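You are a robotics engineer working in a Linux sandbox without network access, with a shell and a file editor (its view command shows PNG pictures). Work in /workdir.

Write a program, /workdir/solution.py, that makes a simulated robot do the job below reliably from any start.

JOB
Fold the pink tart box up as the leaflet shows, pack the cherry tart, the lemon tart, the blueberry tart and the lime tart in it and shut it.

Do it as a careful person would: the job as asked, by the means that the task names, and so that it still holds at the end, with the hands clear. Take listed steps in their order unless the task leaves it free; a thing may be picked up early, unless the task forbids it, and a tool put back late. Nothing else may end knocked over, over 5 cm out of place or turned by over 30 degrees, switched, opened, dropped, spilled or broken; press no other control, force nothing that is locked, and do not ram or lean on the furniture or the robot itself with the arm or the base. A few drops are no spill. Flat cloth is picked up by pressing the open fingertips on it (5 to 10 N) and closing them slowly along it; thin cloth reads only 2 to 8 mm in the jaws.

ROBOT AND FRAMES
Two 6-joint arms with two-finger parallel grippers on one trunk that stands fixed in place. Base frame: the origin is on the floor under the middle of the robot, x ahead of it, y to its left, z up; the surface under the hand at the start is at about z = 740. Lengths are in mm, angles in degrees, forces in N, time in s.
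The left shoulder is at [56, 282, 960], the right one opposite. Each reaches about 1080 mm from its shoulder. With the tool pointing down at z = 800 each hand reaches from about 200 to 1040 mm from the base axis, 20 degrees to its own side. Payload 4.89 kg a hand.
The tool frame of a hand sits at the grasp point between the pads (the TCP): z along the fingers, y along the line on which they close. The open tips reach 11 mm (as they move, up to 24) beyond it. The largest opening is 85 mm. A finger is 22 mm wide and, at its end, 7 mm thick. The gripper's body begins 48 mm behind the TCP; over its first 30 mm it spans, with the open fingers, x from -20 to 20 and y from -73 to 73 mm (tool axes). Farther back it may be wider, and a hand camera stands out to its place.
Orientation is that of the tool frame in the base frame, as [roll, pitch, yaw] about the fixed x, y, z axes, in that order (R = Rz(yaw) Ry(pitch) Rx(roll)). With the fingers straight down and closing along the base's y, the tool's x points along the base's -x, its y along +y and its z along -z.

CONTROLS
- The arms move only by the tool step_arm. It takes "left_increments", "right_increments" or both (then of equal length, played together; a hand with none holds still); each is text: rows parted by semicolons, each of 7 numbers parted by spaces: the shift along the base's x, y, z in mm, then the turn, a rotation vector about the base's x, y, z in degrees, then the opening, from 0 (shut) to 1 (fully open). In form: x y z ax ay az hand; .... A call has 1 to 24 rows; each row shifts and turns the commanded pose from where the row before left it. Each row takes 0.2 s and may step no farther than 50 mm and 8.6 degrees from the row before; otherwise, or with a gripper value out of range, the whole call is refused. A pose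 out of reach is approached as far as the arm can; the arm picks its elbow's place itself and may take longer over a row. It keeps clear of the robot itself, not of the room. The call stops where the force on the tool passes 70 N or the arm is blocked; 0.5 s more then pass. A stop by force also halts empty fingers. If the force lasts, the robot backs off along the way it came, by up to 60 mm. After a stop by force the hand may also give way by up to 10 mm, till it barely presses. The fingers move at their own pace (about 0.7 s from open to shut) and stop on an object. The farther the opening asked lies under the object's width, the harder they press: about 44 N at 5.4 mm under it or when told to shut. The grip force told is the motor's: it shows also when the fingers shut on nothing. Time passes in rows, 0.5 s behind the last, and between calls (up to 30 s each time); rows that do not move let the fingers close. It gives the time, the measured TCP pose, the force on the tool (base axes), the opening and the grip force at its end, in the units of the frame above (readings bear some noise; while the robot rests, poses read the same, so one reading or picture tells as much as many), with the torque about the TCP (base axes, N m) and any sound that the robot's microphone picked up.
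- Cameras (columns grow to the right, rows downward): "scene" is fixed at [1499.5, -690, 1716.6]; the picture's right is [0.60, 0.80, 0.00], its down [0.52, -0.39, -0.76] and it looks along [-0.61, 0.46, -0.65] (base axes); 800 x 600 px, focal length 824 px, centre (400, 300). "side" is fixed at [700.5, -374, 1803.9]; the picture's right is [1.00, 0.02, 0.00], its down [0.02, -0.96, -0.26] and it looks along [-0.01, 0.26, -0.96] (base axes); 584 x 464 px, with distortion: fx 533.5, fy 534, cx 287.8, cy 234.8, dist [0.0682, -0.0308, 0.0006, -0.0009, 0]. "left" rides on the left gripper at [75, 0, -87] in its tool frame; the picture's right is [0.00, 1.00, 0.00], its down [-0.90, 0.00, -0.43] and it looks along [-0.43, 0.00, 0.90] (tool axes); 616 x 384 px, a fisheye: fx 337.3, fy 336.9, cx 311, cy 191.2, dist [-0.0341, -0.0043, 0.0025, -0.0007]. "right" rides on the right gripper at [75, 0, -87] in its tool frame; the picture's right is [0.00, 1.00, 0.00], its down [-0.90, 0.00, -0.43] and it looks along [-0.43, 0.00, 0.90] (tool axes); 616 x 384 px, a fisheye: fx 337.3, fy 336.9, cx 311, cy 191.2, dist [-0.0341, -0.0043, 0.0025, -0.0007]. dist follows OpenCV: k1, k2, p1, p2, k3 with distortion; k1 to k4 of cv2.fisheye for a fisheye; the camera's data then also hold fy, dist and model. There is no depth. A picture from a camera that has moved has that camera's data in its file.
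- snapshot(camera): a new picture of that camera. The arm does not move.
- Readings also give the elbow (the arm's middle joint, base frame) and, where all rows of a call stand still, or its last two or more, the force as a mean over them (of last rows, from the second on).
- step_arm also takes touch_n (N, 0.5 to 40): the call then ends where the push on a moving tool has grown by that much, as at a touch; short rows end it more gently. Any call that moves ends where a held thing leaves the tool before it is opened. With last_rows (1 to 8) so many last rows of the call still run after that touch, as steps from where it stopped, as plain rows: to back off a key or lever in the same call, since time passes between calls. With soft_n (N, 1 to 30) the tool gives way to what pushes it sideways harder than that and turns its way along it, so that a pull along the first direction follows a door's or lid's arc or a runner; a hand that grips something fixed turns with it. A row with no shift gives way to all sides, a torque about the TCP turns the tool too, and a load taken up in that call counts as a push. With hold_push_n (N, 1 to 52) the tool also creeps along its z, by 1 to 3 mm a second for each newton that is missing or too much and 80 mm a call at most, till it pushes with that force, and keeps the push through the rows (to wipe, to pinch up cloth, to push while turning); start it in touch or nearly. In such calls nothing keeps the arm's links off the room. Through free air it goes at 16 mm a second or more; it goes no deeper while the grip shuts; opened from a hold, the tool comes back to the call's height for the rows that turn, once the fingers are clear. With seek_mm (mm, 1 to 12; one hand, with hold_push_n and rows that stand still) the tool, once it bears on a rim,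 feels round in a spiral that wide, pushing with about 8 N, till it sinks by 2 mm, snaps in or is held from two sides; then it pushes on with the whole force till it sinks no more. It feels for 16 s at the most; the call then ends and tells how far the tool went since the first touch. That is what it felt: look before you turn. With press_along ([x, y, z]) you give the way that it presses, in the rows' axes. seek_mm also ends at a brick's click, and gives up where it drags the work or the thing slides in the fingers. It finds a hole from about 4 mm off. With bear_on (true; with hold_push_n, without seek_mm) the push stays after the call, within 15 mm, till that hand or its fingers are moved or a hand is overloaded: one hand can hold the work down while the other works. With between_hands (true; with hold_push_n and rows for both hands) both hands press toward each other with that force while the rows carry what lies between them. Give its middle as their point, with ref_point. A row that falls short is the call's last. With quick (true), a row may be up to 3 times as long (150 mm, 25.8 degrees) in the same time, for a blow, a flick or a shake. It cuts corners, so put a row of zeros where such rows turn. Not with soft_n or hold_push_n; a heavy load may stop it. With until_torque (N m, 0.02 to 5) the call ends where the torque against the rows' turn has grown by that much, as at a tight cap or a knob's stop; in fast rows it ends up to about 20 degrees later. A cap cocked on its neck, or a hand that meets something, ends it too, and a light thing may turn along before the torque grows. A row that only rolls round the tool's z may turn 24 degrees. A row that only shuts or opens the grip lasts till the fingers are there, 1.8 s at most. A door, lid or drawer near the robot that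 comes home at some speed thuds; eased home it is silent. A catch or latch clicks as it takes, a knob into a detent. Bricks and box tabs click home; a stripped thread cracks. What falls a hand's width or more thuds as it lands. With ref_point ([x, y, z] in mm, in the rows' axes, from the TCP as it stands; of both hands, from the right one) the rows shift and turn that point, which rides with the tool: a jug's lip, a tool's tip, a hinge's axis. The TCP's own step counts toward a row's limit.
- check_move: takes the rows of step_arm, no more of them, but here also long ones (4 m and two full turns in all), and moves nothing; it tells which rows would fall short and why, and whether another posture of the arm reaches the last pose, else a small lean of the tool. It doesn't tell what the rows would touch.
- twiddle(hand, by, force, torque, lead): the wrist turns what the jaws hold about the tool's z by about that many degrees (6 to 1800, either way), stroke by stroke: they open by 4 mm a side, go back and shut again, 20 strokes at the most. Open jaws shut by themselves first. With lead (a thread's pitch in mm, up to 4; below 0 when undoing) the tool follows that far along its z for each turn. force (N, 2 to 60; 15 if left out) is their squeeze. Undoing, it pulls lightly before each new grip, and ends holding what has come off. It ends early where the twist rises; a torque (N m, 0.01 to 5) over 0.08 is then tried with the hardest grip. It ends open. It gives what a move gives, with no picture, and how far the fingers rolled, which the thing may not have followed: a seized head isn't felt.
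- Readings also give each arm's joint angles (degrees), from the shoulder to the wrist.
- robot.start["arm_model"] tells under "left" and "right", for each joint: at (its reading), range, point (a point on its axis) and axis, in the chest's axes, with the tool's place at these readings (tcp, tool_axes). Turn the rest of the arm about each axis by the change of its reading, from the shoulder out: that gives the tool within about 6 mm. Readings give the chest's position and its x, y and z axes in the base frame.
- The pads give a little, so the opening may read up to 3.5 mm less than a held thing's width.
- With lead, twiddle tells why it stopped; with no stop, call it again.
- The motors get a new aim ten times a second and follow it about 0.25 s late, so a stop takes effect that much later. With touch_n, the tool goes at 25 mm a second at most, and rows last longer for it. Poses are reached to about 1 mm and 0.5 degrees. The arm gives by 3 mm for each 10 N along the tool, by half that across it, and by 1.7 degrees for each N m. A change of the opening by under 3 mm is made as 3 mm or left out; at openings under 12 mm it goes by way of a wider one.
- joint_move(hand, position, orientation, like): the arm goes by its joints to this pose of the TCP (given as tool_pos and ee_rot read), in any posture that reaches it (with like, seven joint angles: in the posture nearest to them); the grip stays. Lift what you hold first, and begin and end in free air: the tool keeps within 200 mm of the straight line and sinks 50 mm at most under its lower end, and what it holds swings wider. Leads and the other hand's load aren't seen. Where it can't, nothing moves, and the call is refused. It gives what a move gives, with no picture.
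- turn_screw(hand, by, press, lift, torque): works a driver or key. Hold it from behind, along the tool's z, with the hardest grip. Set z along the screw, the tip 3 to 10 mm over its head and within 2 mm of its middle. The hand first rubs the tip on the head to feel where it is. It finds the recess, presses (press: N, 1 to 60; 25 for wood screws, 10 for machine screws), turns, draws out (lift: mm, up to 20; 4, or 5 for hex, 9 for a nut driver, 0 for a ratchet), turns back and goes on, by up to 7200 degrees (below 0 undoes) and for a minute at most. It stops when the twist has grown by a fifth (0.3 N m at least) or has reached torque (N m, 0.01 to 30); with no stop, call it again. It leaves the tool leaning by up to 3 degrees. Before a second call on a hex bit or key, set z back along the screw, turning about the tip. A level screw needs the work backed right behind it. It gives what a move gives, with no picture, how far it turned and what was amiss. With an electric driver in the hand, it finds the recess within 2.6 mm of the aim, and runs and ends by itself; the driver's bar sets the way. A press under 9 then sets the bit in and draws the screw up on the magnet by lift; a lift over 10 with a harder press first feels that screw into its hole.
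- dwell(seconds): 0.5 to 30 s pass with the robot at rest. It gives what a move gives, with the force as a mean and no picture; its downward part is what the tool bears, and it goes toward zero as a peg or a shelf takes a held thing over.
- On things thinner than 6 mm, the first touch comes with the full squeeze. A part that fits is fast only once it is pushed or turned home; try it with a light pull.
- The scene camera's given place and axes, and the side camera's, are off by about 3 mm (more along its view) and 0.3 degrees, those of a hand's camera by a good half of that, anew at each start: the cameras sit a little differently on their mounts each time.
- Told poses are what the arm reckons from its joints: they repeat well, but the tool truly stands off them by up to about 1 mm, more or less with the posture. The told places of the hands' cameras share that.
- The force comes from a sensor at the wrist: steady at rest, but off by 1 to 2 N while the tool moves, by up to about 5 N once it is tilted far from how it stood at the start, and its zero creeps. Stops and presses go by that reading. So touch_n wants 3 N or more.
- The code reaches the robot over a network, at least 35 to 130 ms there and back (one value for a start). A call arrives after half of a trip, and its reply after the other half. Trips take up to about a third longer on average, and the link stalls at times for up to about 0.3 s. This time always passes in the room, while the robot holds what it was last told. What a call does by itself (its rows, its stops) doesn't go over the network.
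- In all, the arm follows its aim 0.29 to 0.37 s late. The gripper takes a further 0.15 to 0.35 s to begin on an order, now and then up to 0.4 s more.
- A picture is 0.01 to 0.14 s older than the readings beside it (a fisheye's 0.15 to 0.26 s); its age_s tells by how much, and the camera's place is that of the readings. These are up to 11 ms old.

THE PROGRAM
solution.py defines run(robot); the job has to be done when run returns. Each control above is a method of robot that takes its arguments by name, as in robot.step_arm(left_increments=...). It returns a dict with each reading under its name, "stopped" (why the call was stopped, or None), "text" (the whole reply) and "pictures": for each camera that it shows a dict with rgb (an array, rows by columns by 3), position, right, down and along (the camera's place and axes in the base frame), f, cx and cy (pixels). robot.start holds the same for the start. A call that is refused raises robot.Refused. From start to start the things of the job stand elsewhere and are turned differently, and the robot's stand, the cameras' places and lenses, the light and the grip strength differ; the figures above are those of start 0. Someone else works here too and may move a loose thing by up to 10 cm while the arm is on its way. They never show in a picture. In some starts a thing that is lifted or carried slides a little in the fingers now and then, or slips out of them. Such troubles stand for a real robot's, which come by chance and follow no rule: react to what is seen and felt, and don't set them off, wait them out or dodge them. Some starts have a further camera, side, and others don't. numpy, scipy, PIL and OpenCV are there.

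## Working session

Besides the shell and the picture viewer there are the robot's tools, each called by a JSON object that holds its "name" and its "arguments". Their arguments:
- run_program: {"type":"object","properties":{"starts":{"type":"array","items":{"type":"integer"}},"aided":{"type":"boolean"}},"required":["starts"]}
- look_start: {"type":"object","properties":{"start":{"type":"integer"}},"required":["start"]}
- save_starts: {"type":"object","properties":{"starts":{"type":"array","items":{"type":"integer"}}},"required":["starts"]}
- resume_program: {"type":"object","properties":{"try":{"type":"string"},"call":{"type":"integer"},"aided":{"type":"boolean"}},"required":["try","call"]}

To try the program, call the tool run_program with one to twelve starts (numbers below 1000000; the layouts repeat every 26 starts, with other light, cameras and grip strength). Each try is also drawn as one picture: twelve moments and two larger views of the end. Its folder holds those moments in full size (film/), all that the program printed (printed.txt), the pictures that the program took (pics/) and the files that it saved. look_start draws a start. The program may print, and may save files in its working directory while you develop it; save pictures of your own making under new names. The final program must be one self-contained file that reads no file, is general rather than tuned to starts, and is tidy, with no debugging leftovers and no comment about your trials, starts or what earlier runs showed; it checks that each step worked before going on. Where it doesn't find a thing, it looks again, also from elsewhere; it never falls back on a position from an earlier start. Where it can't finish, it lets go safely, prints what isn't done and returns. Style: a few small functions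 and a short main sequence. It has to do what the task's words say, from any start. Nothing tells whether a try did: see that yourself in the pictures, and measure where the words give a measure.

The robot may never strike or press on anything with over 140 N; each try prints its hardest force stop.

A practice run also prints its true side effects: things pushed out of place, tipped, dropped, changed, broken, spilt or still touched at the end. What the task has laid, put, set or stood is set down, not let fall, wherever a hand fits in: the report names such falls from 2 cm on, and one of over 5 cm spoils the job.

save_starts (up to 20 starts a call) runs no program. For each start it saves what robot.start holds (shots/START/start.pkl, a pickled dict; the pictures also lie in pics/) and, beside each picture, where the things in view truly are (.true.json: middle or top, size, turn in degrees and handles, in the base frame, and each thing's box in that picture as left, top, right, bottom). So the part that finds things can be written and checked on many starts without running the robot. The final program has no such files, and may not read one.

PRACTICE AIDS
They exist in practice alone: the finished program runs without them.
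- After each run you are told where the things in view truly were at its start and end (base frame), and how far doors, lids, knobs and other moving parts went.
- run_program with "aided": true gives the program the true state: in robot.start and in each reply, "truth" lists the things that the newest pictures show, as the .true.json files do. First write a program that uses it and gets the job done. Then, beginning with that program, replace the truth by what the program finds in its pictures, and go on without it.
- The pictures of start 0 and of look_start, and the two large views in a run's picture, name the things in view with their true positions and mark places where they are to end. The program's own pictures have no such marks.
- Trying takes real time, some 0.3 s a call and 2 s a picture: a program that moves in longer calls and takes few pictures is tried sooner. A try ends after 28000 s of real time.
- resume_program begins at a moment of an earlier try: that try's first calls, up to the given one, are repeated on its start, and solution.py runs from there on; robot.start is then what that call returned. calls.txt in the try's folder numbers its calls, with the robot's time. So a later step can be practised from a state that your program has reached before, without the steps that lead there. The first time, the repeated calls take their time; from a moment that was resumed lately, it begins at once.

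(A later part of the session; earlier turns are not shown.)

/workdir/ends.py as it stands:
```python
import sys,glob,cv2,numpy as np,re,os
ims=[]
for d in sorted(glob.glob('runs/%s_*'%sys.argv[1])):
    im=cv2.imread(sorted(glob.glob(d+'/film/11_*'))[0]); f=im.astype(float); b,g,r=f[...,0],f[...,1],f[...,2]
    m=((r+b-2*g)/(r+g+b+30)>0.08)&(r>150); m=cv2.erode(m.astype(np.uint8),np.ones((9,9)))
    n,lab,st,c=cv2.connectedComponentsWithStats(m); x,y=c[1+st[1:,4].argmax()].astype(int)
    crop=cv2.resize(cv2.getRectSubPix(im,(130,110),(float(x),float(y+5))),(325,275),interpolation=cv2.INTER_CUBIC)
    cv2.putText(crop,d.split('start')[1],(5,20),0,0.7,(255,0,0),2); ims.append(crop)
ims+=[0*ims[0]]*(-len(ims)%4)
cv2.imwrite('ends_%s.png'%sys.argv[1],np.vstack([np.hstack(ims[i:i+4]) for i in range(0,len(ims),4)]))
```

{"name": "run_program", "arguments": {"starts": [260,262,263,266,267,270,271,272,276,277,279,285]}}

```text
start 260: the program ran to its end; ended at 1340 s after 626 calls; force stops 0; side effects: none; picture: runs/085_start260/film.png
truly, at the start (base frame, mm): pink tart box middle [637.0, 1.0, 741.0], turned -105.0 degrees; cherry tart middle [314.0, -185.0, 750.0], turned 106.0 degrees; pink tart box inside top [639.0, 0.0, 743.0], turned -105.0 degrees; lemon tart middle [431.0, -176.0, 750.0], turned -176.0 degrees; blueberry tart middle [1084.0, 146.0, 750.0], turned -41.0 degrees; lime tart middle [950.0, 133.0, 750.0], turned 46.0 degrees; box leaflet middle [665.0, 276.0, 873.0], turned -2.0 degrees; pink tart box right back ear middle [717.0, -131.0, 741.0], turned to 0.0 degrees (shut 90.0, open 0.0); pink tart box left front ear middle [556.0, 133.0, 741.0], turned to -0.0 degrees (shut 90.0, open 0.0); pink tart box left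 side middle [665.0, 104.0, 741.0], turned to -0.0 degrees (shut 90.0, open 0.0); pink tart box right side middle [609.0, -103.0, 741.0], turned to -0.0 degrees (shut 90.0, open 0.0); pink tart box right lid wing middle [827.0, -150.0, 741.0], turned to 0.0 degrees (shut 90.0, open 0.0); pink tart box left back ear middle [773.0, 75.0, 741.0], turned to 0.0 degrees (shut 90.0, open 0.0); pink tart box front wall middle [529.0, 30.0, 741.0], turned to -0.0 degrees (shut 90.0, open 0.0); pink tart box wall top middle [501.0, 37.0, 741.0], turned to -0.0 degrees (shut 90.0, open 0.0); pink tart box right front ear middle [501.0, -74.0, 741.0], turned to -0.0 degrees (shut 90.0, open 0.0)
truly, at the end (base frame, mm): pink tart box middle [509.0, -104.0, 741.0], turned -102.0 degrees; cherry tart middle [472.0, -128.0, 753.0], turned 49.0 degrees; pink tart box inside top [511.0, -104.0, 743.0], turned -102.0 degrees; lemon tart middle [536.0, -142.0, 753.0], turned 100.0 degrees; blueberry tart middle [550.0, -77.0, 753.0], turned -31.0 degrees; lime tart middle [484.0, -64.0, 753.0], turned -45.0 degrees
truly, parts that move: pink tart box right back ear turns from 90 (shut) to 0 (open) degrees: 0 at the start, -19.6 to 172 on the way, 89.6 at the end; pink tart box left front ear turns from 90 (shut) to 0 (open) degrees: -0 at the start, -18.7 to 147.1 on the way, 89.6 at the end; pink tart box left side turns from 90 (shut) to 0 (open) degrees: -0 at the start, -0 to 143.6 on the way, 89.5 at the end; pink tart box right side turns from 90 (shut) to 0 (open) degrees: -0 at the start, -0 to 144 on the way, 89.5 at the end; pink tart box right lid wing turns from 90 (shut) to 0 (open) degrees: 0 at the start, 0 to 172 on the way, 90.4 at the end; pink tart box left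 back ear turns from 90 (shut) to 0 (open) degrees: 0 at the start, -18.6 to 172 on the way, 89.6 at the end; pink tart box front wall turns from 90 (shut) to 0 (open) degrees: -0 at the start, -0 to 92.6 on the way, 89.4 at the end; pink tart box wall top turns from 90 (shut) to 0 (open) degrees: -0 at the start, -0 to 98 on the way, 91.3 at the end
stage_tarts: there is no tart in the jaws

start 262: the program ran to its end; ended at 1261 s after 580 calls; force stops 0; side effects: none; picture: runs/085_start262/film.png
truly, at the start (base frame, mm): pink tart box middle [592.0, 70.0, 741.0], turned -107.0 degrees; cherry tart middle [319.0, -51.0, 750.0], turned -27.0 degrees; pink tart box inside top [593.0, 69.0, 743.0], turned -107.0 degrees; lemon tart middle [338.0, 148.0, 750.0], turned 166.0 degrees; blueberry tart middle [1049.0, 67.0, 750.0], turned 10.0 degrees; lime tart middle [955.0, -98.0, 750.0], turned 75.0 degrees; pink tart box left front ear middle [516.0, 205.0, 741.0], turned to -0.0 degrees (shut 90.0, open 0.0); box leaflet middle [717.0, 309.0, 873.0], turned -5.0 degrees; pink tart box left side middle [623.0, 172.0, 741.0], turned to -0.0 degrees (shut 90.0, open 0.0); pink tart box wall top middle [457.0, 112.0, 741.0], turned to -0.0 degrees (shut 90.0, open 0.0); pink tart box front wall middle [484.0, 103.0, 741.0], turned to -0.0 degrees (shut 90.0, open 0.0); pink tart box inner wall middle [430.0, 120.0, 741.0], turned to -0.0 degrees (shut 90.0, open 0.0); pink tart box right side middle [560.0, -33.0, 741.0], turned to -0.0 degrees (shut 90.0, open 0.0); pink tart box right back ear middle [666.0, -66.0, 741.0], turned to 0.0 degrees (shut 90.0, open 0.0); pink tart box right front ear middle [452.0, 1.0, 741.0], turned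 to -0.0 degrees (shut 90.0, open 0.0); pink tart box left back ear middle [730.0, 139.0, 741.0], turned to 0.0 degrees (shut 90.0, open 0.0)
truly, at the end (base frame, mm): pink tart box middle [525.0, -67.0, 741.0], turned -99.0 degrees; cherry tart middle [490.0, -93.0, 753.0], turned -44.0 degrees; pink tart box inside top [527.0, -68.0, 743.0], turned -99.0 degrees; lemon tart middle [555.0, -106.0, 753.0], turned 45.0 degrees; blueberry tart middle [563.0, -38.0, 753.0], turned 26.0 degrees; lime tart middle [500.0, -29.0, 753.0], turned 1.0 degrees
truly, parts that move: pink tart box left front ear turns from 90 (shut) to 0 (open) degrees: -0 at the start, -19.4 to 148.8 on the way, 89.6 at the end; pink tart box left side turns from 90 (shut) to 0 (open) degrees: -0 at the start, -0.1 to 143.8 on the way, 89.5 at the end; pink tart box wall top turns from 90 (shut) to 0 (open) degrees: -0 at the start, -0 to 98 on the way, 91 at the end; pink tart box front wall turns from 90 (shut) to 0 (open) degrees: -0 at the start, -0 to 94.8 on the way, 89.4 at the end; pink tart box inner wall turns from 90 (shut) to 0 (open) degrees: -0 at the start, -0 to 108.8 on the way, 88.2 at the end; pink tart box right side turns from 90 (shut) to 0 (open) degrees: -0 at the start, -0 to 142.7 on the way, 89.5 at the end; pink tart box right back ear turns from 90 (shut) to 0 (open) degrees: 0 at the start, -16.7 to 172 on the way, 89.6 at the end; pink tart box right front ear turns from 90 (shut) to 0 (open) degrees: -0 at the start, -16.8 to 149.4 on the way, 89.6 at the end

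start 263: the program ran to its end; ended at 1162 s after 533 calls; force stops 0; side effects: none; picture: runs/085_start263/film.png
truly, at the start (base frame, mm): pink tart box middle [662.0, -115.0, 741.0], turned -90.0 degrees; cherry tart middle [282.0, -240.0, 750.0], turned 147.0 degrees; pink tart box inside top [663.0, -115.0, 743.0], turned -90.0 degrees; lemon tart middle [390.0, 33.0, 750.0], turned -28.0 degrees; blueberry tart middle [1029.0, -3.0, 750.0], turned 82.0 degrees; lime tart middle [858.0, -297.0, 750.0], turned 180.0 degrees; box leaflet middle [693.0, 159.0, 873.0], turned 7.0 degrees; pink tart box right front ear middle [549.0, -222.0, 741.0], turned to -0.0 degrees (shut 90.0, open 0.0); pink tart box right side middle [662.0, -222.0, 741.0], turned to -0.0 degrees (shut 90.0, open 0.0); pink tart box left side middle [662.0, -7.0, 741.0], turned to -0.0 degrees (shut 90.0, open 0.0); pink tart box left back ear middle [773.0, -8.0, 741.0], turned to 0.0 degrees (shut 90.0, open 0.0); pink tart box left front ear middle [549.0, -8.0, 741.0], turned to -0.0 degrees (shut 90.0, open 0.0); pink tart box front wall middle [549.0, -115.0, 741.0], turned to -0.0 degrees (shut 90.0, open 0.0); pink tart box right back ear middle [773.0, -222.0, 741.0], turned to 0.0 degrees (shut 90.0, open 0.0); pink tart box wall top middle [520.0, -115.0, 741.0], turned to -0.0 degrees (shut 90.0, open 0.0); pink tart box inner wall middle [492.0, -115.0, 741.0], turned to -0.0 degrees (shut 90.0, open 0.0)
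truly, at the end (base frame, mm): pink tart box middle [505.0, -178.0, 741.0], turned -106.0 degrees; cherry tart middle [467.0, -200.0, 753.0], turned 162.0 degrees; pink tart box inside top [507.0, -179.0, 743.0], turned -106.0 degrees; lemon tart middle [533.0, -220.0, 753.0], turned -139.0 degrees; blueberry tart middle [553.0, -156.0, 753.0], turned 84.0 degrees; lime tart middle [487.0, -137.0, 753.0], turned 112.0 degrees; pink tart box right side middle [482.0, -257.0, 767.0], turned to 89.5 degrees (shut 90.0, open 0.0); pink tart box right lid wing middle [486.0, -253.0, 769.0], turned to 91.0 degrees (shut 90.0, open 0.0)
truly, parts that move: pink tart box right front ear turns from 90 (shut) to 0 (open) degrees: -0 at the start, -17.4 to 148.1 on the way, 89.6 at the end; pink tart box right side turns from 90 (shut) to 0 (open) degrees: -0 at the start, -0 to 143 on the way, 89.5 at the end; pink tart box left side turns from 90 (shut) to 0 (open) degrees: -0 at the start, -0 to 143.6 on the way, 89.5 at the end; pink tart box left back ear turns from 90 (shut) to 0 (open) degrees: 0 at the start, -18.6 to 172 on the way, 89.7 at the end; pink tart box left front ear turns from 90 (shut) to 0 (open) degrees: -0 at the start, -18.7 to 150.8 on the way, 89.6 at the end; pink tart box front wall turns from 90 (shut) to 0 (open) degrees: -0 at the start, -0 to 91.9 on the way, 89.4 at the end; pink tart box right back ear turns from 90 (shut) to 0 (open) degrees: 0 at the start, -17.4 to 172 on the way, 89.7 at the end; pink tart box wall top turns from 90 (shut) to 0 (open) degrees: -0 at the start, -0 to 98.7 on the way, 91 at the end

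start 266: the program ran to its end; ended at 1182 s after 546 calls; force stops 0; side effects: none; picture: runs/085_start266/film.png
truly, at the start (base frame, mm): pink tart box middle [586.0, -33.0, 741.0], turned -117.0 degrees; cherry tart middle [281.0, -49.0, 750.0], turned 22.0 degrees; pink tart box inside top [588.0, -34.0, 743.0], turned -117.0 degrees; lemon tart middle [292.0, 71.0, 750.0], turned 115.0 degrees; blueberry tart middle [1065.0, -126.0, 750.0], turned -10.0 degrees; lime tart middle [859.0, 52.0, 750.0], turned 89.0 degrees; box leaflet middle [771.0, 243.0, 873.0], turned 2.0 degrees; pink tart box left front ear middle [535.0, 114.0, 741.0], turned to -0.0 degrees (shut 90.0, open 0.0); pink tart box right back ear middle [637.0, -179.0, 741.0], turned to 0.0 degrees (shut 90.0, open 0.0); pink tart box left side middle [636.0, 62.0, 741.0], turned to -0.0 degrees (shut 90.0, open 0.0); pink tart box right lid wing middle [740.0, -221.0, 741.0], turned to 0.0 degrees (shut 90.0, open 0.0); pink tart box right side middle [537.0, -128.0, 741.0], turned to -0.0 degrees (shut 90.0, open 0.0); pink tart box inner wall middle [436.0, 45.0, 741.0], turned to -0.0 degrees (shut 90.0, open 0.0); pink tart box wall top middle [461.0, 32.0, 741.0], turned to -0.0 degrees (shut 90.0, open 0.0); pink tart box front wall middle [487.0, 18.0, 741.0], turned to -0.0 degrees (shut 90.0, open 0.0); pink tart box back wall middle [686.0, -84.0, 741.0], turned to -0.0 degrees (shut 90.0, open 0.0)
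truly, at the end (base frame, mm): pink tart box middle [519.0, -101.0, 741.0], turned -102.0 degrees; cherry tart middle [483.0, -124.0, 753.0], turned -5.0 degrees; pink tart box inside top [521.0, -101.0, 743.0], turned -102.0 degrees; lemon tart middle [549.0, -142.0, 753.0], turned -5.0 degrees; blueberry tart middle [563.0, -74.0, 753.0], turned 2.0 degrees; lime tart middle [495.0, -63.0, 753.0], turned -3.0 degrees
truly, parts that move: pink tart box left front ear turns from 90 (shut) to 0 (open) degrees: -0 at the start, -18.7 to 149.2 on the way, 89.6 at the end; pink tart box right back ear turns from 90 (shut) to 0 (open) degrees: 0 at the start, -19.3 to 172 on the way, 89.6 at the end; pink tart box left side turns from 90 (shut) to 0 (open) degrees: -0 at the start, -0 to 143.6 on the way, 89.5 at the end; pink tart box right lid wing turns from 90 (shut) to 0 (open) degrees: 0 at the start, 0 to 172 on the way, 90.5 at the end; pink tart box right side turns from 90 (shut) to 0 (open) degrees: -0 at the start, -0 to 143.8 on the way, 89.5 at the end; pink tart box inner wall turns from 90 (shut) to 0 (open) degrees: -0 at the start, -0 to 108.6 on the way, 88.1 at the end; pink tart box wall top turns from 90 (shut) to 0 (open) degrees: -0 at the start, -0 to 97.8 on the way, 91.1 at the end; pink tart box front wall turns from 90 (shut) to 0 (open) degrees: -0 at the start, -0 to 93.3 on the way, 89.4 at the end
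stage_tarts: there is no tart in the jaws

start 267: the program ran to its end; ended at 1097 s after 508 calls; force stops 0; side effects: none; picture: runs/085_start267/film.png
truly, at the start (base frame, mm): pink tart box middle [533.0, -99.0, 741.0], turned -114.0 degrees; cherry tart middle [297.0, -127.0, 750.0], turned -81.0 degrees; pink tart box inside top [534.0, -99.0, 743.0], turned -114.0 degrees; lemon tart middle [257.0, 47.0, 750.0], turned 19.0 degrees; blueberry tart middle [951.0, 54.0, 750.0], turned -175.0 degrees; lime tart middle [956.0, -110.0, 750.0], turned 21.0 degrees; box leaflet middle [731.0, 272.0, 873.0], turned -3.0 degrees; pink tart box right back ear middle [591.0, -242.0, 741.0], turned to 0.0 degrees (shut 90.0, open 0.0); pink tart box right lid wing middle [697.0, -277.0, 741.0], turned to 0.0 degrees (shut 90.0, open 0.0); pink tart box right side middle [489.0, -196.0, 741.0], turned to -0.0 degrees (shut 90.0, open 0.0); pink tart box back wall middle [635.0, -144.0, 741.0], turned to -0.0 degrees (shut 90.0, open 0.0); pink tart box lid middle [733.0, -188.0, 741.0], turned to -0.0 degrees (shut 90.0, open 0.0); pink tart box left side middle [576.0, -1.0, 741.0], turned to -0.0 degrees (shut 90.0, open 0.0); pink tart box right front ear middle [387.0, -151.0, 741.0], turned to -0.0 degrees (shut 90.0, open 0.0); pink tart box lid flap middle [827.0, -229.0, 741.0], turned to 0.0 degrees (shut 90.0, open 0.0); pink tart box left front ear middle [474.0, 45.0, 741.0], turned to -0.0 degrees (shut 90.0, open 0.0)
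truly, at the end (base frame, mm): pink tart box middle [522.0, -77.0, 741.0], turned -100.0 degrees; cherry tart middle [487.0, -104.0, 753.0], turned -151.0 degrees; pink tart box inside top [524.0, -77.0, 743.0], turned -100.0 degrees; lemon tart middle [553.0, -118.0, 753.0], turned -101.0 degrees; blueberry tart middle [562.0, -49.0, 753.0], turned -154.0 degrees; lime tart middle [499.0, -40.0, 753.0], turned -53.0 degrees
truly, parts that move: pink tart box right back ear turns from 90 (shut) to 0 (open) degrees: 0 at the start, -19 to 172 on the way, 89.6 at the end; pink tart box right lid wing turns from 90 (shut) to 0 (open) degrees: 0 at the start, 0 to 172 on the way, 90.6 at the end; pink tart box right side turns from 90 (shut) to 0 (open) degrees: -0 at the start, -0 to 143.7 on the way, 89.5 at the end; pink tart box back wall turns from 90 (shut) to 0 (open) degrees: -0 at the start, -4 to 90.5 on the way, 89.8 at the end; pink tart box lid turns from 90 (shut) to 0 (open) degrees: -0 at the start, -1.4 to 92.6 on the way, 92.6 at the end; pink tart box left side turns from 90 (shut) to 0 (open) degrees: -0 at the start, -0 to 143.6 on the way, 89.5 at the end; pink tart box right front ear turns from 90 (shut) to 0 (open) degrees: -0 at the start, -19.1 to 147.6 on the way, 89.6 at the end; pink tart box lid flap turns from 90 (shut) to 0 (open) degrees: 0 at the start, 0 to 109.8 on the way, 87.6 at the end
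stage_tarts: there is no tart in the jaws

start 270: the program ran to its end; ended at 1100 s after 489 calls; force stops 0; side effects: none; picture: runs/085_start270/film.png
truly, at the start (base frame, mm): pink tart box middle [571.0, -4.0, 741.0], turned -95.0 degrees; cherry tart middle [335.0, -106.0, 750.0], turned 70.0 degrees; pink tart box inside top [572.0, -4.0, 743.0], turned -95.0 degrees; lemon tart middle [403.0, 190.0, 750.0], turned 143.0 degrees; blueberry tart middle [987.0, -104.0, 750.0], turned 72.0 degrees; lime tart middle [931.0, 94.0, 750.0], turned -180.0 degrees; box leaflet middle [695.0, 244.0, 873.0], turned 2.0 degrees; pink tart box left side middle [579.0, 103.0, 741.0], turned to -0.0 degrees (shut 90.0, open 0.0); pink tart box left back ear middle [691.0, 93.0, 741.0], turned to 0.0 degrees (shut 90.0, open 0.0); pink tart box left front ear middle [467.0, 112.0, 741.0], turned to -0.0 degrees (shut 90.0, open 0.0); pink tart box left lid wing middle [800.0, 74.0, 741.0], turned to 0.0 degrees (shut 90.0, open 0.0); pink tart box right back ear middle [673.0, -120.0, 741.0], turned to 0.0 degrees (shut 90.0, open 0.0); pink tart box back wall middle [682.0, -13.0, 741.0], turned to -0.0 degrees (shut 90.0, open 0.0); pink tart box right lid wing middle [784.0, -119.0, 741.0], turned to 0.0 degrees (shut 90.0, open 0.0); pink tart box right side middle [562.0, -111.0, 741.0], turned to -0.0 degrees (shut 90.0, open 0.0); pink tart box front wall middle [459.0, 5.0, 741.0], turned to -0.0 degrees (shut 90.0, open 0.0)
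truly, at the end (base frame, mm): pink tart box middle [519.0, -116.0, 741.0], turned -98.0 degrees; cherry tart middle [482.0, -146.0, 753.0], turned 90.0 degrees; pink tart box inside top [520.0, -116.0, 743.0], turned -98.0 degrees; lemon tart middle [549.0, -157.0, 753.0], turned -54.0 degrees; blueberry tart middle [558.0, -89.0, 753.0], turned 89.0 degrees; lime tart middle [492.0, -80.0, 753.0], turned 96.0 degrees
truly, parts that move: pink tart box left side turns from 90 (shut) to 0 (open) degrees: -0 at the start, -0 to 143.5 on the way, 89.5 at the end; pink tart box left back ear turns from 90 (shut) to 0 (open) degrees: 0 at the start, -18.5 to 172 on the way, 89.6 at the end; pink tart box left front ear turns from 90 (shut) to 0 (open) degrees: -0 at the start, -18.5 to 148.6 on the way, 89.6 at the end; pink tart box left lid wing turns from 90 (shut) to 0 (open) degrees: 0 at the start, 0 to 172 on the way, 92.9 at the end; pink tart box right back ear turns from 90 (shut) to 0 (open) degrees: 0 at the start, -19.3 to 172 on the way, 89.6 at the end; pink tart box back wall turns from 90 (shut) to 0 (open) degrees: -0 at the start, -1.5 to 90.5 on the way, 90 at the end; pink tart box right lid wing turns from 90 (shut) to 0 (open) degrees: 0 at the start, 0 to 172 on the way, 90.2 at the end; pink tart box right side turns from 90 (shut) to 0 (open) degrees: -0 at the start, -0 to 143.9 on the way, 89.5 at the end

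start 271: the program ran to its end; ended at 1163 s after 526 calls; force stops 0; side effects: none; picture: runs/085_start271/film.png
truly, at the start (base frame, mm): pink tart box middle [572.0, -110.0, 741.0], turned -110.0 degrees; cherry tart middle [345.0, -201.0, 750.0], turned -22.0 degrees; pink tart box inside top [574.0, -111.0, 743.0], turned -110.0 degrees; lemon tart middle [332.0, 23.0, 750.0], turned -115.0 degrees; blueberry tart middle [962.0, -85.0, 750.0], turned 94.0 degrees; lime tart middle [1008.0, 73.0, 750.0], turned -60.0 degrees; box leaflet middle [687.0, 200.0, 873.0], turned 7.0 degrees; pink tart box left front ear middle [503.0, 29.0, 741.0], turned to -0.0 degrees (shut 90.0, open 0.0); pink tart box right back ear middle [641.0, -249.0, 741.0], turned to 0.0 degrees (shut 90.0, open 0.0); pink tart box left side middle [609.0, -9.0, 741.0], turned to -0.0 degrees (shut 90.0, open 0.0); pink tart box right side middle [536.0, -211.0, 741.0], turned to -0.0 degrees (shut 90.0, open 0.0); pink tart box right lid wing middle [748.0, -277.0, 741.0], turned to 0.0 degrees (shut 90.0, open 0.0); pink tart box left back ear middle [714.0, -48.0, 741.0], turned to 0.0 degrees (shut 90.0, open 0.0); pink tart box right front ear middle [430.0, -172.0, 741.0], turned to -0.0 degrees (shut 90.0, open 0.0); pink tart box front wall middle [467.0, -72.0, 741.0], turned to -0.0 degrees (shut 90.0, open 0.0); pink tart box wall top middle [439.0, -62.0, 741.0], turned to -0.0 degrees (shut 90.0, open 0.0)
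truly, at the end (base frame, mm): pink tart box middle [520.0, -153.0, 741.0], turned -103.0 degrees; cherry tart middle [483.0, -180.0, 753.0], turned -31.0 degrees; pink tart box inside top [522.0, -153.0, 743.0], turned -103.0 degrees; lemon tart middle [547.0, -194.0, 753.0], turned 130.0 degrees; blueberry tart middle [563.0, -129.0, 753.0], turned 118.0 degrees; lime tart middle [498.0, -114.0, 753.0], turned -152.0 degrees
truly, parts that move: pink tart box left front ear turns from 90 (shut) to 0 (open) degrees: -0 at the start, -17.3 to 149.7 on the way, 89.6 at the end; pink tart box right back ear turns from 90 (shut) to 0 (open) degrees: 0 at the start, -20.3 to 172 on the way, 89.6 at the end; pink tart box left side turns from 90 (shut) to 0 (open) degrees: -0 at the start, -0 to 143 on the way, 89.5 at the end; pink tart box right side turns from 90 (shut) to 0 (open) degrees: -0 at the start, -0 to 144.3 on the way, 89.5 at the end; pink tart box right lid wing turns from 90 (shut) to 0 (open) degrees: 0 at the start, 0 to 172 on the way, 90.8 at the end; pink tart box left back ear turns from 90 (shut) to 0 (open) degrees: 0 at the start, -17.3 to 172 on the way, 90.1 at the end; pink tart box right front ear turns from 90 (shut) to 0 (open) degrees: -0 at the start, -20.3 to 147.8 on the way, 89.6 at the end; pink tart box front wall turns from 90 (shut) to 0 (open) degrees: -0 at the start, -0 to 92.5 on the way, 89.4 at the end

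start 272: the program ran to its end; ended at 1289 s after 581 calls; force stops 0; side effects: none; picture: runs/085_start272/film.png
truly, at the start (base frame, mm): pink tart box middle [592.0, -145.0, 741.0], turned -92.0 degrees; cherry tart middle [254.0, -73.0, 750.0], turned 0.0 degrees; pink tart box inside top [594.0, -145.0, 743.0], turned -92.0 degrees; lemon tart middle [301.0, -208.0, 750.0], turned 0.0 degrees; blueberry tart middle [1047.0, -236.0, 750.0], turned -126.0 degrees; lime tart middle [952.0, 84.0, 750.0], turned 70.0 degrees; box leaflet middle [547.0, 144.0, 873.0], turned 10.0 degrees; pink tart box right side middle [588.0, -252.0, 741.0], turned to -0.0 degrees (shut 90.0, open 0.0); pink tart box right front ear middle [476.0, -248.0, 741.0], turned to -0.0 degrees (shut 90.0, open 0.0); pink tart box left front ear middle [483.0, -35.0, 741.0], turned to -0.0 degrees (shut 90.0, open 0.0); pink tart box left side middle [595.0, -38.0, 741.0], turned to -0.0 degrees (shut 90.0, open 0.0); pink tart box right back ear middle [700.0, -256.0, 741.0], turned to 0.0 degrees (shut 90.0, open 0.0); pink tart box left back ear middle [707.0, -42.0, 741.0], turned to 0.0 degrees (shut 90.0, open 0.0); pink tart box front wall middle [480.0, -142.0, 741.0], turned to -0.0 degrees (shut 90.0, open 0.0); pink tart box right lid wing middle [811.0, -249.0, 741.0], turned to 0.0 degrees (shut 90.0, open 0.0); pink tart box wall top middle [451.0, -141.0, 741.0], turned to -0.0 degrees (shut 90.0, open 0.0)
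truly, at the end (base frame, mm): pink tart box middle [499.0, -205.0, 741.0], turned -103.0 degrees; cherry tart middle [461.0, -232.0, 753.0], turned -27.0 degrees; pink tart box inside top [500.0, -206.0, 743.0], turned -103.0 degrees; lemon tart middle [527.0, -248.0, 753.0], turned -66.0 degrees; blueberry tart middle [541.0, -182.0, 753.0], turned -41.0 degrees; lime tart middle [476.0, -168.0, 753.0], turned -34.0 degrees; pink tart box right side middle [480.0, -285.0, 767.0], turned to 89.5 degrees (shut 90.0, open 0.0); pink tart box right lid wing middle [484.0, -281.0, 769.0], turned to 90.0 degrees (shut 90.0, open 0.0)
truly, parts that move: pink tart box right side turns from 90 (shut) to 0 (open) degrees: -0 at the start, -0 to 143.9 on the way, 89.5 at the end; pink tart box right front ear turns from 90 (shut) to 0 (open) degrees: -0 at the start, -19.6 to 151.9 on the way, 89.6 at the end; pink tart box left front ear turns from 90 (shut) to 0 (open) degrees: -0 at the start, -17.2 to 146.3 on the way, 89.6 at the end; pink tart box left side turns from 90 (shut) to 0 (open) degrees: -0 at the start, -0 to 142.9 on the way, 89.5 at the end; pink tart box right back ear turns from 90 (shut) to 0 (open) degrees: 0 at the start, -19.5 to 172 on the way, 89.6 at the end; pink tart box left back ear turns from 90 (shut) to 0 (open) degrees: 0 at the start, -17.1 to 172 on the way, 90.2 at the end; pink tart box front wall turns from 90 (shut) to 0 (open) degrees: -0 at the start, -0 to 92.8 on the way, 89.4 at the end; pink tart box right lid wing turns from 90 (shut) to 0 (open) degrees: 0 at the start, 0 to 172 on the way, 90 at the end
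fold_wing: stopped in row 9 (left hand): the arm was blocked (upper arm on something outside); the commanded pose is now the measured one
fold_wing: stopped in row 9 (left hand): the arm was blocked (upper arm on something outside); the commanded pose is now the measured one
fold_wing: the fingers slid off the left wing

start 276: the program ran to its end; ended at 264 s after 134 calls; force stops 0; side effects: none; picture: runs/085_start276/film.png
truly, at the start (base frame, mm): pink tart box middle [542.0, 23.0, 741.0], turned -92.0 degrees; cherry tart middle [274.0, -183.0, 750.0], turned 72.0 degrees; pink tart box inside top [544.0, 23.0, 743.0], turned -92.0 degrees; lemon tart middle [259.0, 40.0, 750.0], turned 89.0 degrees; blueberry tart middle [1059.0, -69.0, 750.0], turned 75.0 degrees; lime tart middle [948.0, -146.0, 750.0], turned 134.0 degrees; box leaflet middle [752.0, 242.0, 873.0], turned -5.0 degrees; pink tart box left side middle [546.0, 130.0, 741.0], turned to -0.0 degrees (shut 90.0, open 0.0); pink tart box left back ear middle [658.0, 126.0, 741.0], turned to 0.0 degrees (shut 90.0, open 0.0); pink tart box right side middle [538.0, -84.0, 741.0], turned to -0.0 degrees (shut 90.0, open 0.0); pink tart box left front ear middle [434.0, 134.0, 741.0], turned to -0.0 degrees (shut 90.0, open 0.0); pink tart box right back ear middle [650.0, -88.0, 741.0], turned to 0.0 degrees (shut 90.0, open 0.0); pink tart box right front ear middle [426.0, -79.0, 741.0], turned to -0.0 degrees (shut 90.0, open 0.0); pink tart box back wall middle [654.0, 19.0, 741.0], turned to -0.0 degrees (shut 90.0, open 0.0); pink tart box front wall middle [430.0, 28.0, 741.0], turned to -0.0 degrees (shut 90.0, open 0.0); pink tart box left lid wing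 middle [768.0, 111.0, 741.0], turned to 0.0 degrees (shut 90.0, open 0.0)
truly, at the end (base frame, mm): pink tart box middle [532.0, -88.0, 742.0], turned -98.0 degrees; cherry tart middle [461.0, 210.0, 750.0], turned 81.0 degrees; pink tart box inside top [534.0, -88.0, 743.0], turned -98.0 degrees; lemon tart middle [259.0, 40.0, 750.0], turned 89.0 degrees; blueberry tart middle [1081.0, -47.0, 750.0], turned 71.0 degrees; lime tart middle [411.0, 142.0, 750.0], turned 174.0 degrees
truly, parts that move: pink tart box left side turns from 90 (shut) to 0 (open) degrees: -0 at the start, -0 to -0 on the way, 0 at the end; pink tart box left back ear turns from 90 (shut) to 0 (open) degrees: 0 at the start, 0 to 0.1 on the way, 0.1 at the end; pink tart box right side turns from 90 (shut) to 0 (open) degrees: -0 at the start, -0 to 143.6 on the way, 74.4 at the end; pink tart box left front ear turns from 90 (shut) to 0 (open) degrees: -0 at the start, -0 to -0 on the way, 0 at the end; pink tart box right back ear turns from 90 (shut) to 0 (open) degrees: 0 at the start, -18.7 to 0 on the way, -6 at the end; pink tart box right front ear turns from 90 (shut) to 0 (open) degrees: -0 at the start, -18.7 to -0 on the way, -6 at the end; pink tart box back wall turns from 90 (shut) to 0 (open) degrees: -0 at the start, -0 to 0.1 on the way, -0 at the end; pink tart box front wall turns from 90 (shut) to 0 (open) degrees: -0 at the start, -0 to -0 on the way, 0 at the end
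stage_tarts: no room to grip the tart
stage_tarts: the blueberry tart is out of reach
stage_tarts: the blueberry tart is out of reach
stage_tarts: the blueberry tart is out of reach
Not done: stage_tarts, fold_side, fold_side, fold_ears, fold_ears, fold_front, fold_wing, fold_wing, fold_flap, raise_back, pack, pack, pack, pack, shut

start 277: the program ran to its end; ended at 1113 s after 505 calls; force stops 0; side effects: none; picture: runs/085_start277/film.png
truly, at the start (base frame, mm): pink tart box middle [648.0, -109.0, 741.0], turned -113.0 degrees; cherry tart middle [361.0, -126.0, 750.0], turned 40.0 degrees; pink tart box inside top [650.0, -109.0, 743.0], turned -113.0 degrees; lemon tart middle [355.0, 141.0, 750.0], turned -151.0 degrees; blueberry tart middle [897.0, 71.0, 750.0], turned -13.0 degrees; lime tart middle [990.0, 62.0, 750.0], turned -47.0 degrees; box leaflet middle [704.0, 239.0, 873.0], turned 3.0 degrees; pink tart box right front ear middle [503.0, -164.0, 741.0], turned to -0.0 degrees (shut 90.0, open 0.0); pink tart box right side middle [607.0, -207.0, 741.0], turned to -0.0 degrees (shut 90.0, open 0.0); pink tart box front wall middle [545.0, -65.0, 741.0], turned to -0.0 degrees (shut 90.0, open 0.0); pink tart box wall top middle [518.0, -54.0, 741.0], turned to -0.0 degrees (shut 90.0, open 0.0); pink tart box inner wall middle [492.0, -43.0, 741.0], turned to -0.0 degrees (shut 90.0, open 0.0); pink tart box left front ear middle [586.0, 34.0, 741.0], turned to -0.0 degrees (shut 90.0, open 0.0); pink tart box right back ear middle [710.0, -250.0, 741.0], turned to 0.0 degrees (shut 90.0, open 0.0); pink tart box left side middle [690.0, -10.0, 741.0], turned to -0.0 degrees (shut 90.0, open 0.0); pink tart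 box back wall middle [752.0, -152.0, 741.0], turned to -0.0 degrees (shut 90.0, open 0.0)
truly, at the end (base frame, mm): pink tart box middle [518.0, -118.0, 741.0], turned -99.0 degrees; cherry tart middle [484.0, -144.0, 753.0], turned 103.0 degrees; pink tart box inside top [520.0, -118.0, 743.0], turned -99.0 degrees; lemon tart middle [549.0, -156.0, 753.0], turned 79.0 degrees; blueberry tart middle [559.0, -89.0, 753.0], turned 11.0 degrees; lime tart middle [494.0, -81.0, 753.0], turned -130.0 degrees
truly, parts that move: pink tart box right front ear turns from 90 (shut) to 0 (open) degrees: -0 at the start, -21 to 149.9 on the way, 89.6 at the end; pink tart box right side turns from 90 (shut) to 0 (open) degrees: -0 at the start, -0 to 144.6 on the way, 89.5 at the end; pink tart box front wall turns from 90 (shut) to 0 (open) degrees: -0 at the start, -0 to 93.2 on the way, 89.4 at the end; pink tart box wall top turns from 90 (shut) to 0 (open) degrees: -0 at the start, -0 to 98.4 on the way, 89.9 at the end; pink tart box inner wall turns from 90 (shut) to 0 (open) degrees: -0 at the start, -0 to 109.1 on the way, 89.4 at the end; pink tart box left front ear turns from 90 (shut) to 0 (open) degrees: -0 at the start, -17.9 to 148.7 on the way, 89.6 at the end; pink tart box right back ear turns from 90 (shut) to 0 (open) degrees: 0 at the start, -21 to 172 on the way, 89.6 at the end; pink tart box left side turns from 90 (shut) to 0 (open) degrees: -0 at the start, -0 to 143.3 on the way, 89.5 at the end

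start 279: the program ran to its end; ended at 1122 s after 535 calls; force stops 0; side effects: none; picture: runs/085_start279/film.png
truly, at the start (base frame, mm): pink tart box middle [539.0, -69.0, 741.0], turned -104.0 degrees; cherry tart middle [360.0, -238.0, 750.0], turned 133.0 degrees; pink tart box inside top [541.0, -70.0, 743.0], turned -104.0 degrees; lemon tart middle [251.0, -189.0, 750.0], turned 20.0 degrees; blueberry tart middle [958.0, -54.0, 750.0], turned -150.0 degrees; lime tart middle [925.0, -161.0, 750.0], turned -106.0 degrees; box leaflet middle [664.0, 219.0, 873.0], turned 2.0 degrees; pink tart box left side middle [566.0, 35.0, 741.0], turned to -0.0 degrees (shut 90.0, open 0.0); pink tart box left back ear middle [674.0, 7.0, 741.0], turned to 0.0 degrees (shut 90.0, open 0.0); pink tart box left front ear middle [457.0, 62.0, 741.0], turned to -0.0 degrees (shut 90.0, open 0.0); pink tart box back wall middle [648.0, -97.0, 741.0], turned to -0.0 degrees (shut 90.0, open 0.0); pink tart box left lid wing middle [779.0, -30.0, 741.0], turned to 0.0 degrees (shut 90.0, open 0.0); pink tart box front wall middle [431.0, -42.0, 741.0], turned to -0.0 degrees (shut 90.0, open 0.0); pink tart box right back ear middle [621.0, -200.0, 741.0], turned to 0.0 degrees (shut 90.0, open 0.0); pink tart box right side middle [513.0, -173.0, 741.0], turned to -0.0 degrees (shut 90.0, open 0.0); pink tart box wall top middle [403.0, -34.0, 741.0], turned to -0.0 degrees (shut 90.0, open 0.0)
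truly, at the end (base frame, mm): pink tart box middle [503.0, -154.0, 741.0], turned -102.0 degrees; cherry tart middle [465.0, -179.0, 753.0], turned 146.0 degrees; pink tart box inside top [505.0, -154.0, 743.0], turned -102.0 degrees; lemon tart middle [530.0, -195.0, 753.0], turned -86.0 degrees; blueberry tart middle [544.0, -127.0, 753.0], turned -155.0 degrees; lime tart middle [479.0, -115.0, 753.0], turned -175.0 degrees
truly, parts that move: pink tart box left side turns from 90 (shut) to 0 (open) degrees: -0 at the start, -0 to 143.3 on the way, 89.5 at the end; pink tart box left back ear turns from 90 (shut) to 0 (open) degrees: 0 at the start, -17.9 to 172 on the way, 89.7 at the end; pink tart box left front ear turns from 90 (shut) to 0 (open) degrees: -0 at the start, -17.9 to 148.3 on the way, 89.6 at the end; pink tart box back wall turns from 90 (shut) to 0 (open) degrees: -0 at the start, -1.5 to 90.5 on the way, 90.2 at the end; pink tart box left lid wing turns from 90 (shut) to 0 (open) degrees: 0 at the start, 0 to 172 on the way, 92.7 at the end; pink tart box front wall turns from 90 (shut) to 0 (open) degrees: -0 at the start, -0 to 92.8 on the way, 89.4 at the end; pink tart box right back ear turns from 90 (shut) to 0 (open) degrees: 0 at the start, -20.7 to 172 on the way, 89.7 at the end; pink tart box right side turns from 90 (shut) to 0 (open) degrees: -0 at the start, -0 to 144.5 on the way, 89.5 at the end
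stage_tarts: there is no tart in the jaws

start 285: the program ran to its end; ended at 1246 s after 577 calls; force stops 0; side effects: none; picture: runs/085_start285/film.png
truly, at the start (base frame, mm): pink tart box middle [629.0, -74.0, 741.0], turned -90.0 degrees; cherry tart middle [255.0, -212.0, 750.0], turned 10.0 degrees; pink tart box inside top [630.0, -74.0, 743.0], turned -90.0 degrees; lemon tart middle [335.0, -135.0, 750.0], turned -87.0 degrees; blueberry tart middle [1014.0, -170.0, 750.0], turned -161.0 degrees; lime tart middle [1034.0, 74.0, 750.0], turned -77.0 degrees; box leaflet middle [726.0, 170.0, 873.0], turned -2.0 degrees; pink tart box left side middle [628.0, 33.0, 741.0], turned to -0.0 degrees (shut 90.0, open 0.0); pink tart box left back ear middle [740.0, 33.0, 741.0], turned to 0.0 degrees (shut 90.0, open 0.0); pink tart box left front ear middle [516.0, 33.0, 741.0], turned to -0.0 degrees (shut 90.0, open 0.0); pink tart box left lid wing middle [851.0, 24.0, 741.0], turned to 0.0 degrees (shut 90.0, open 0.0); pink tart box back wall middle [741.0, -74.0, 741.0], turned to -0.0 degrees (shut 90.0, open 0.0); pink tart box right side middle [629.0, -181.0, 741.0], turned to -0.0 degrees (shut 90.0, open 0.0); pink tart box right front ear middle [516.0, -181.0, 741.0], turned to -0.0 degrees (shut 90.0, open 0.0); pink tart box front wall middle [516.0, -74.0, 741.0], turned to -0.0 degrees (shut 90.0, open 0.0); pink tart box wall top middle [487.0, -74.0, 741.0], turned to -0.0 degrees (shut 90.0, open 0.0)
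truly, at the end (base frame, mm): pink tart box middle [513.0, -168.0, 741.0], turned -98.0 degrees; cherry tart middle [481.0, -196.0, 753.0], turned 33.0 degrees; pink tart box inside top [515.0, -168.0, 743.0], turned -98.0 degrees; lemon tart middle [547.0, -206.0, 753.0], turned -174.0 degrees; blueberry tart middle [555.0, -139.0, 753.0], turned -139.0 degrees; lime tart middle [487.0, -131.0, 753.0], turned -159.0 degrees
truly, parts that move: pink tart box left side turns from 90 (shut) to 0 (open) degrees: -0 at the start, -0 to 143.5 on the way, 89.5 at the end; pink tart box left back ear turns from 90 (shut) to 0 (open) degrees: 0 at the start, -18.7 to 172 on the way, 89.5 at the end; pink tart box left front ear turns from 90 (shut) to 0 (open) degrees: -0 at the start, -18.7 to 144.4 on the way, 89.6 at the end; pink tart box left lid wing turns from 90 (shut) to 0 (open) degrees: 0 at the start, -0.1 to 172 on the way, 92.6 at the end; pink tart box back wall turns from 90 (shut) to 0 (open) degrees: -0 at the start, -2.6 to 90.5 on the way, 88.7 at the end; pink tart box right side turns from 90 (shut) to 0 (open) degrees: -0 at the start, -0 to 143.7 on the way, 89.5 at the end; pink tart box right front ear turns from 90 (shut) to 0 (open) degrees: -0 at the start, -18.8 to 149.4 on the way, 89.6 at the end; pink tart box front wall turns from 90 (shut) to 0 (open) degrees: -0 at the start, -0 to 92.8 on the way, 89.4 at the end
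```

```bash
cd /workdir; python3 ends.py 085; ls runs/085_start272/film
```

```text
00_0s.png
01_24s.png
02_85s.png
03_125s.png
04_203s.png
05_285s.png
06_451s.png
07_621s.png
08_771s.png
09_904s.png
10_1116s.png
11_1289s.png
```

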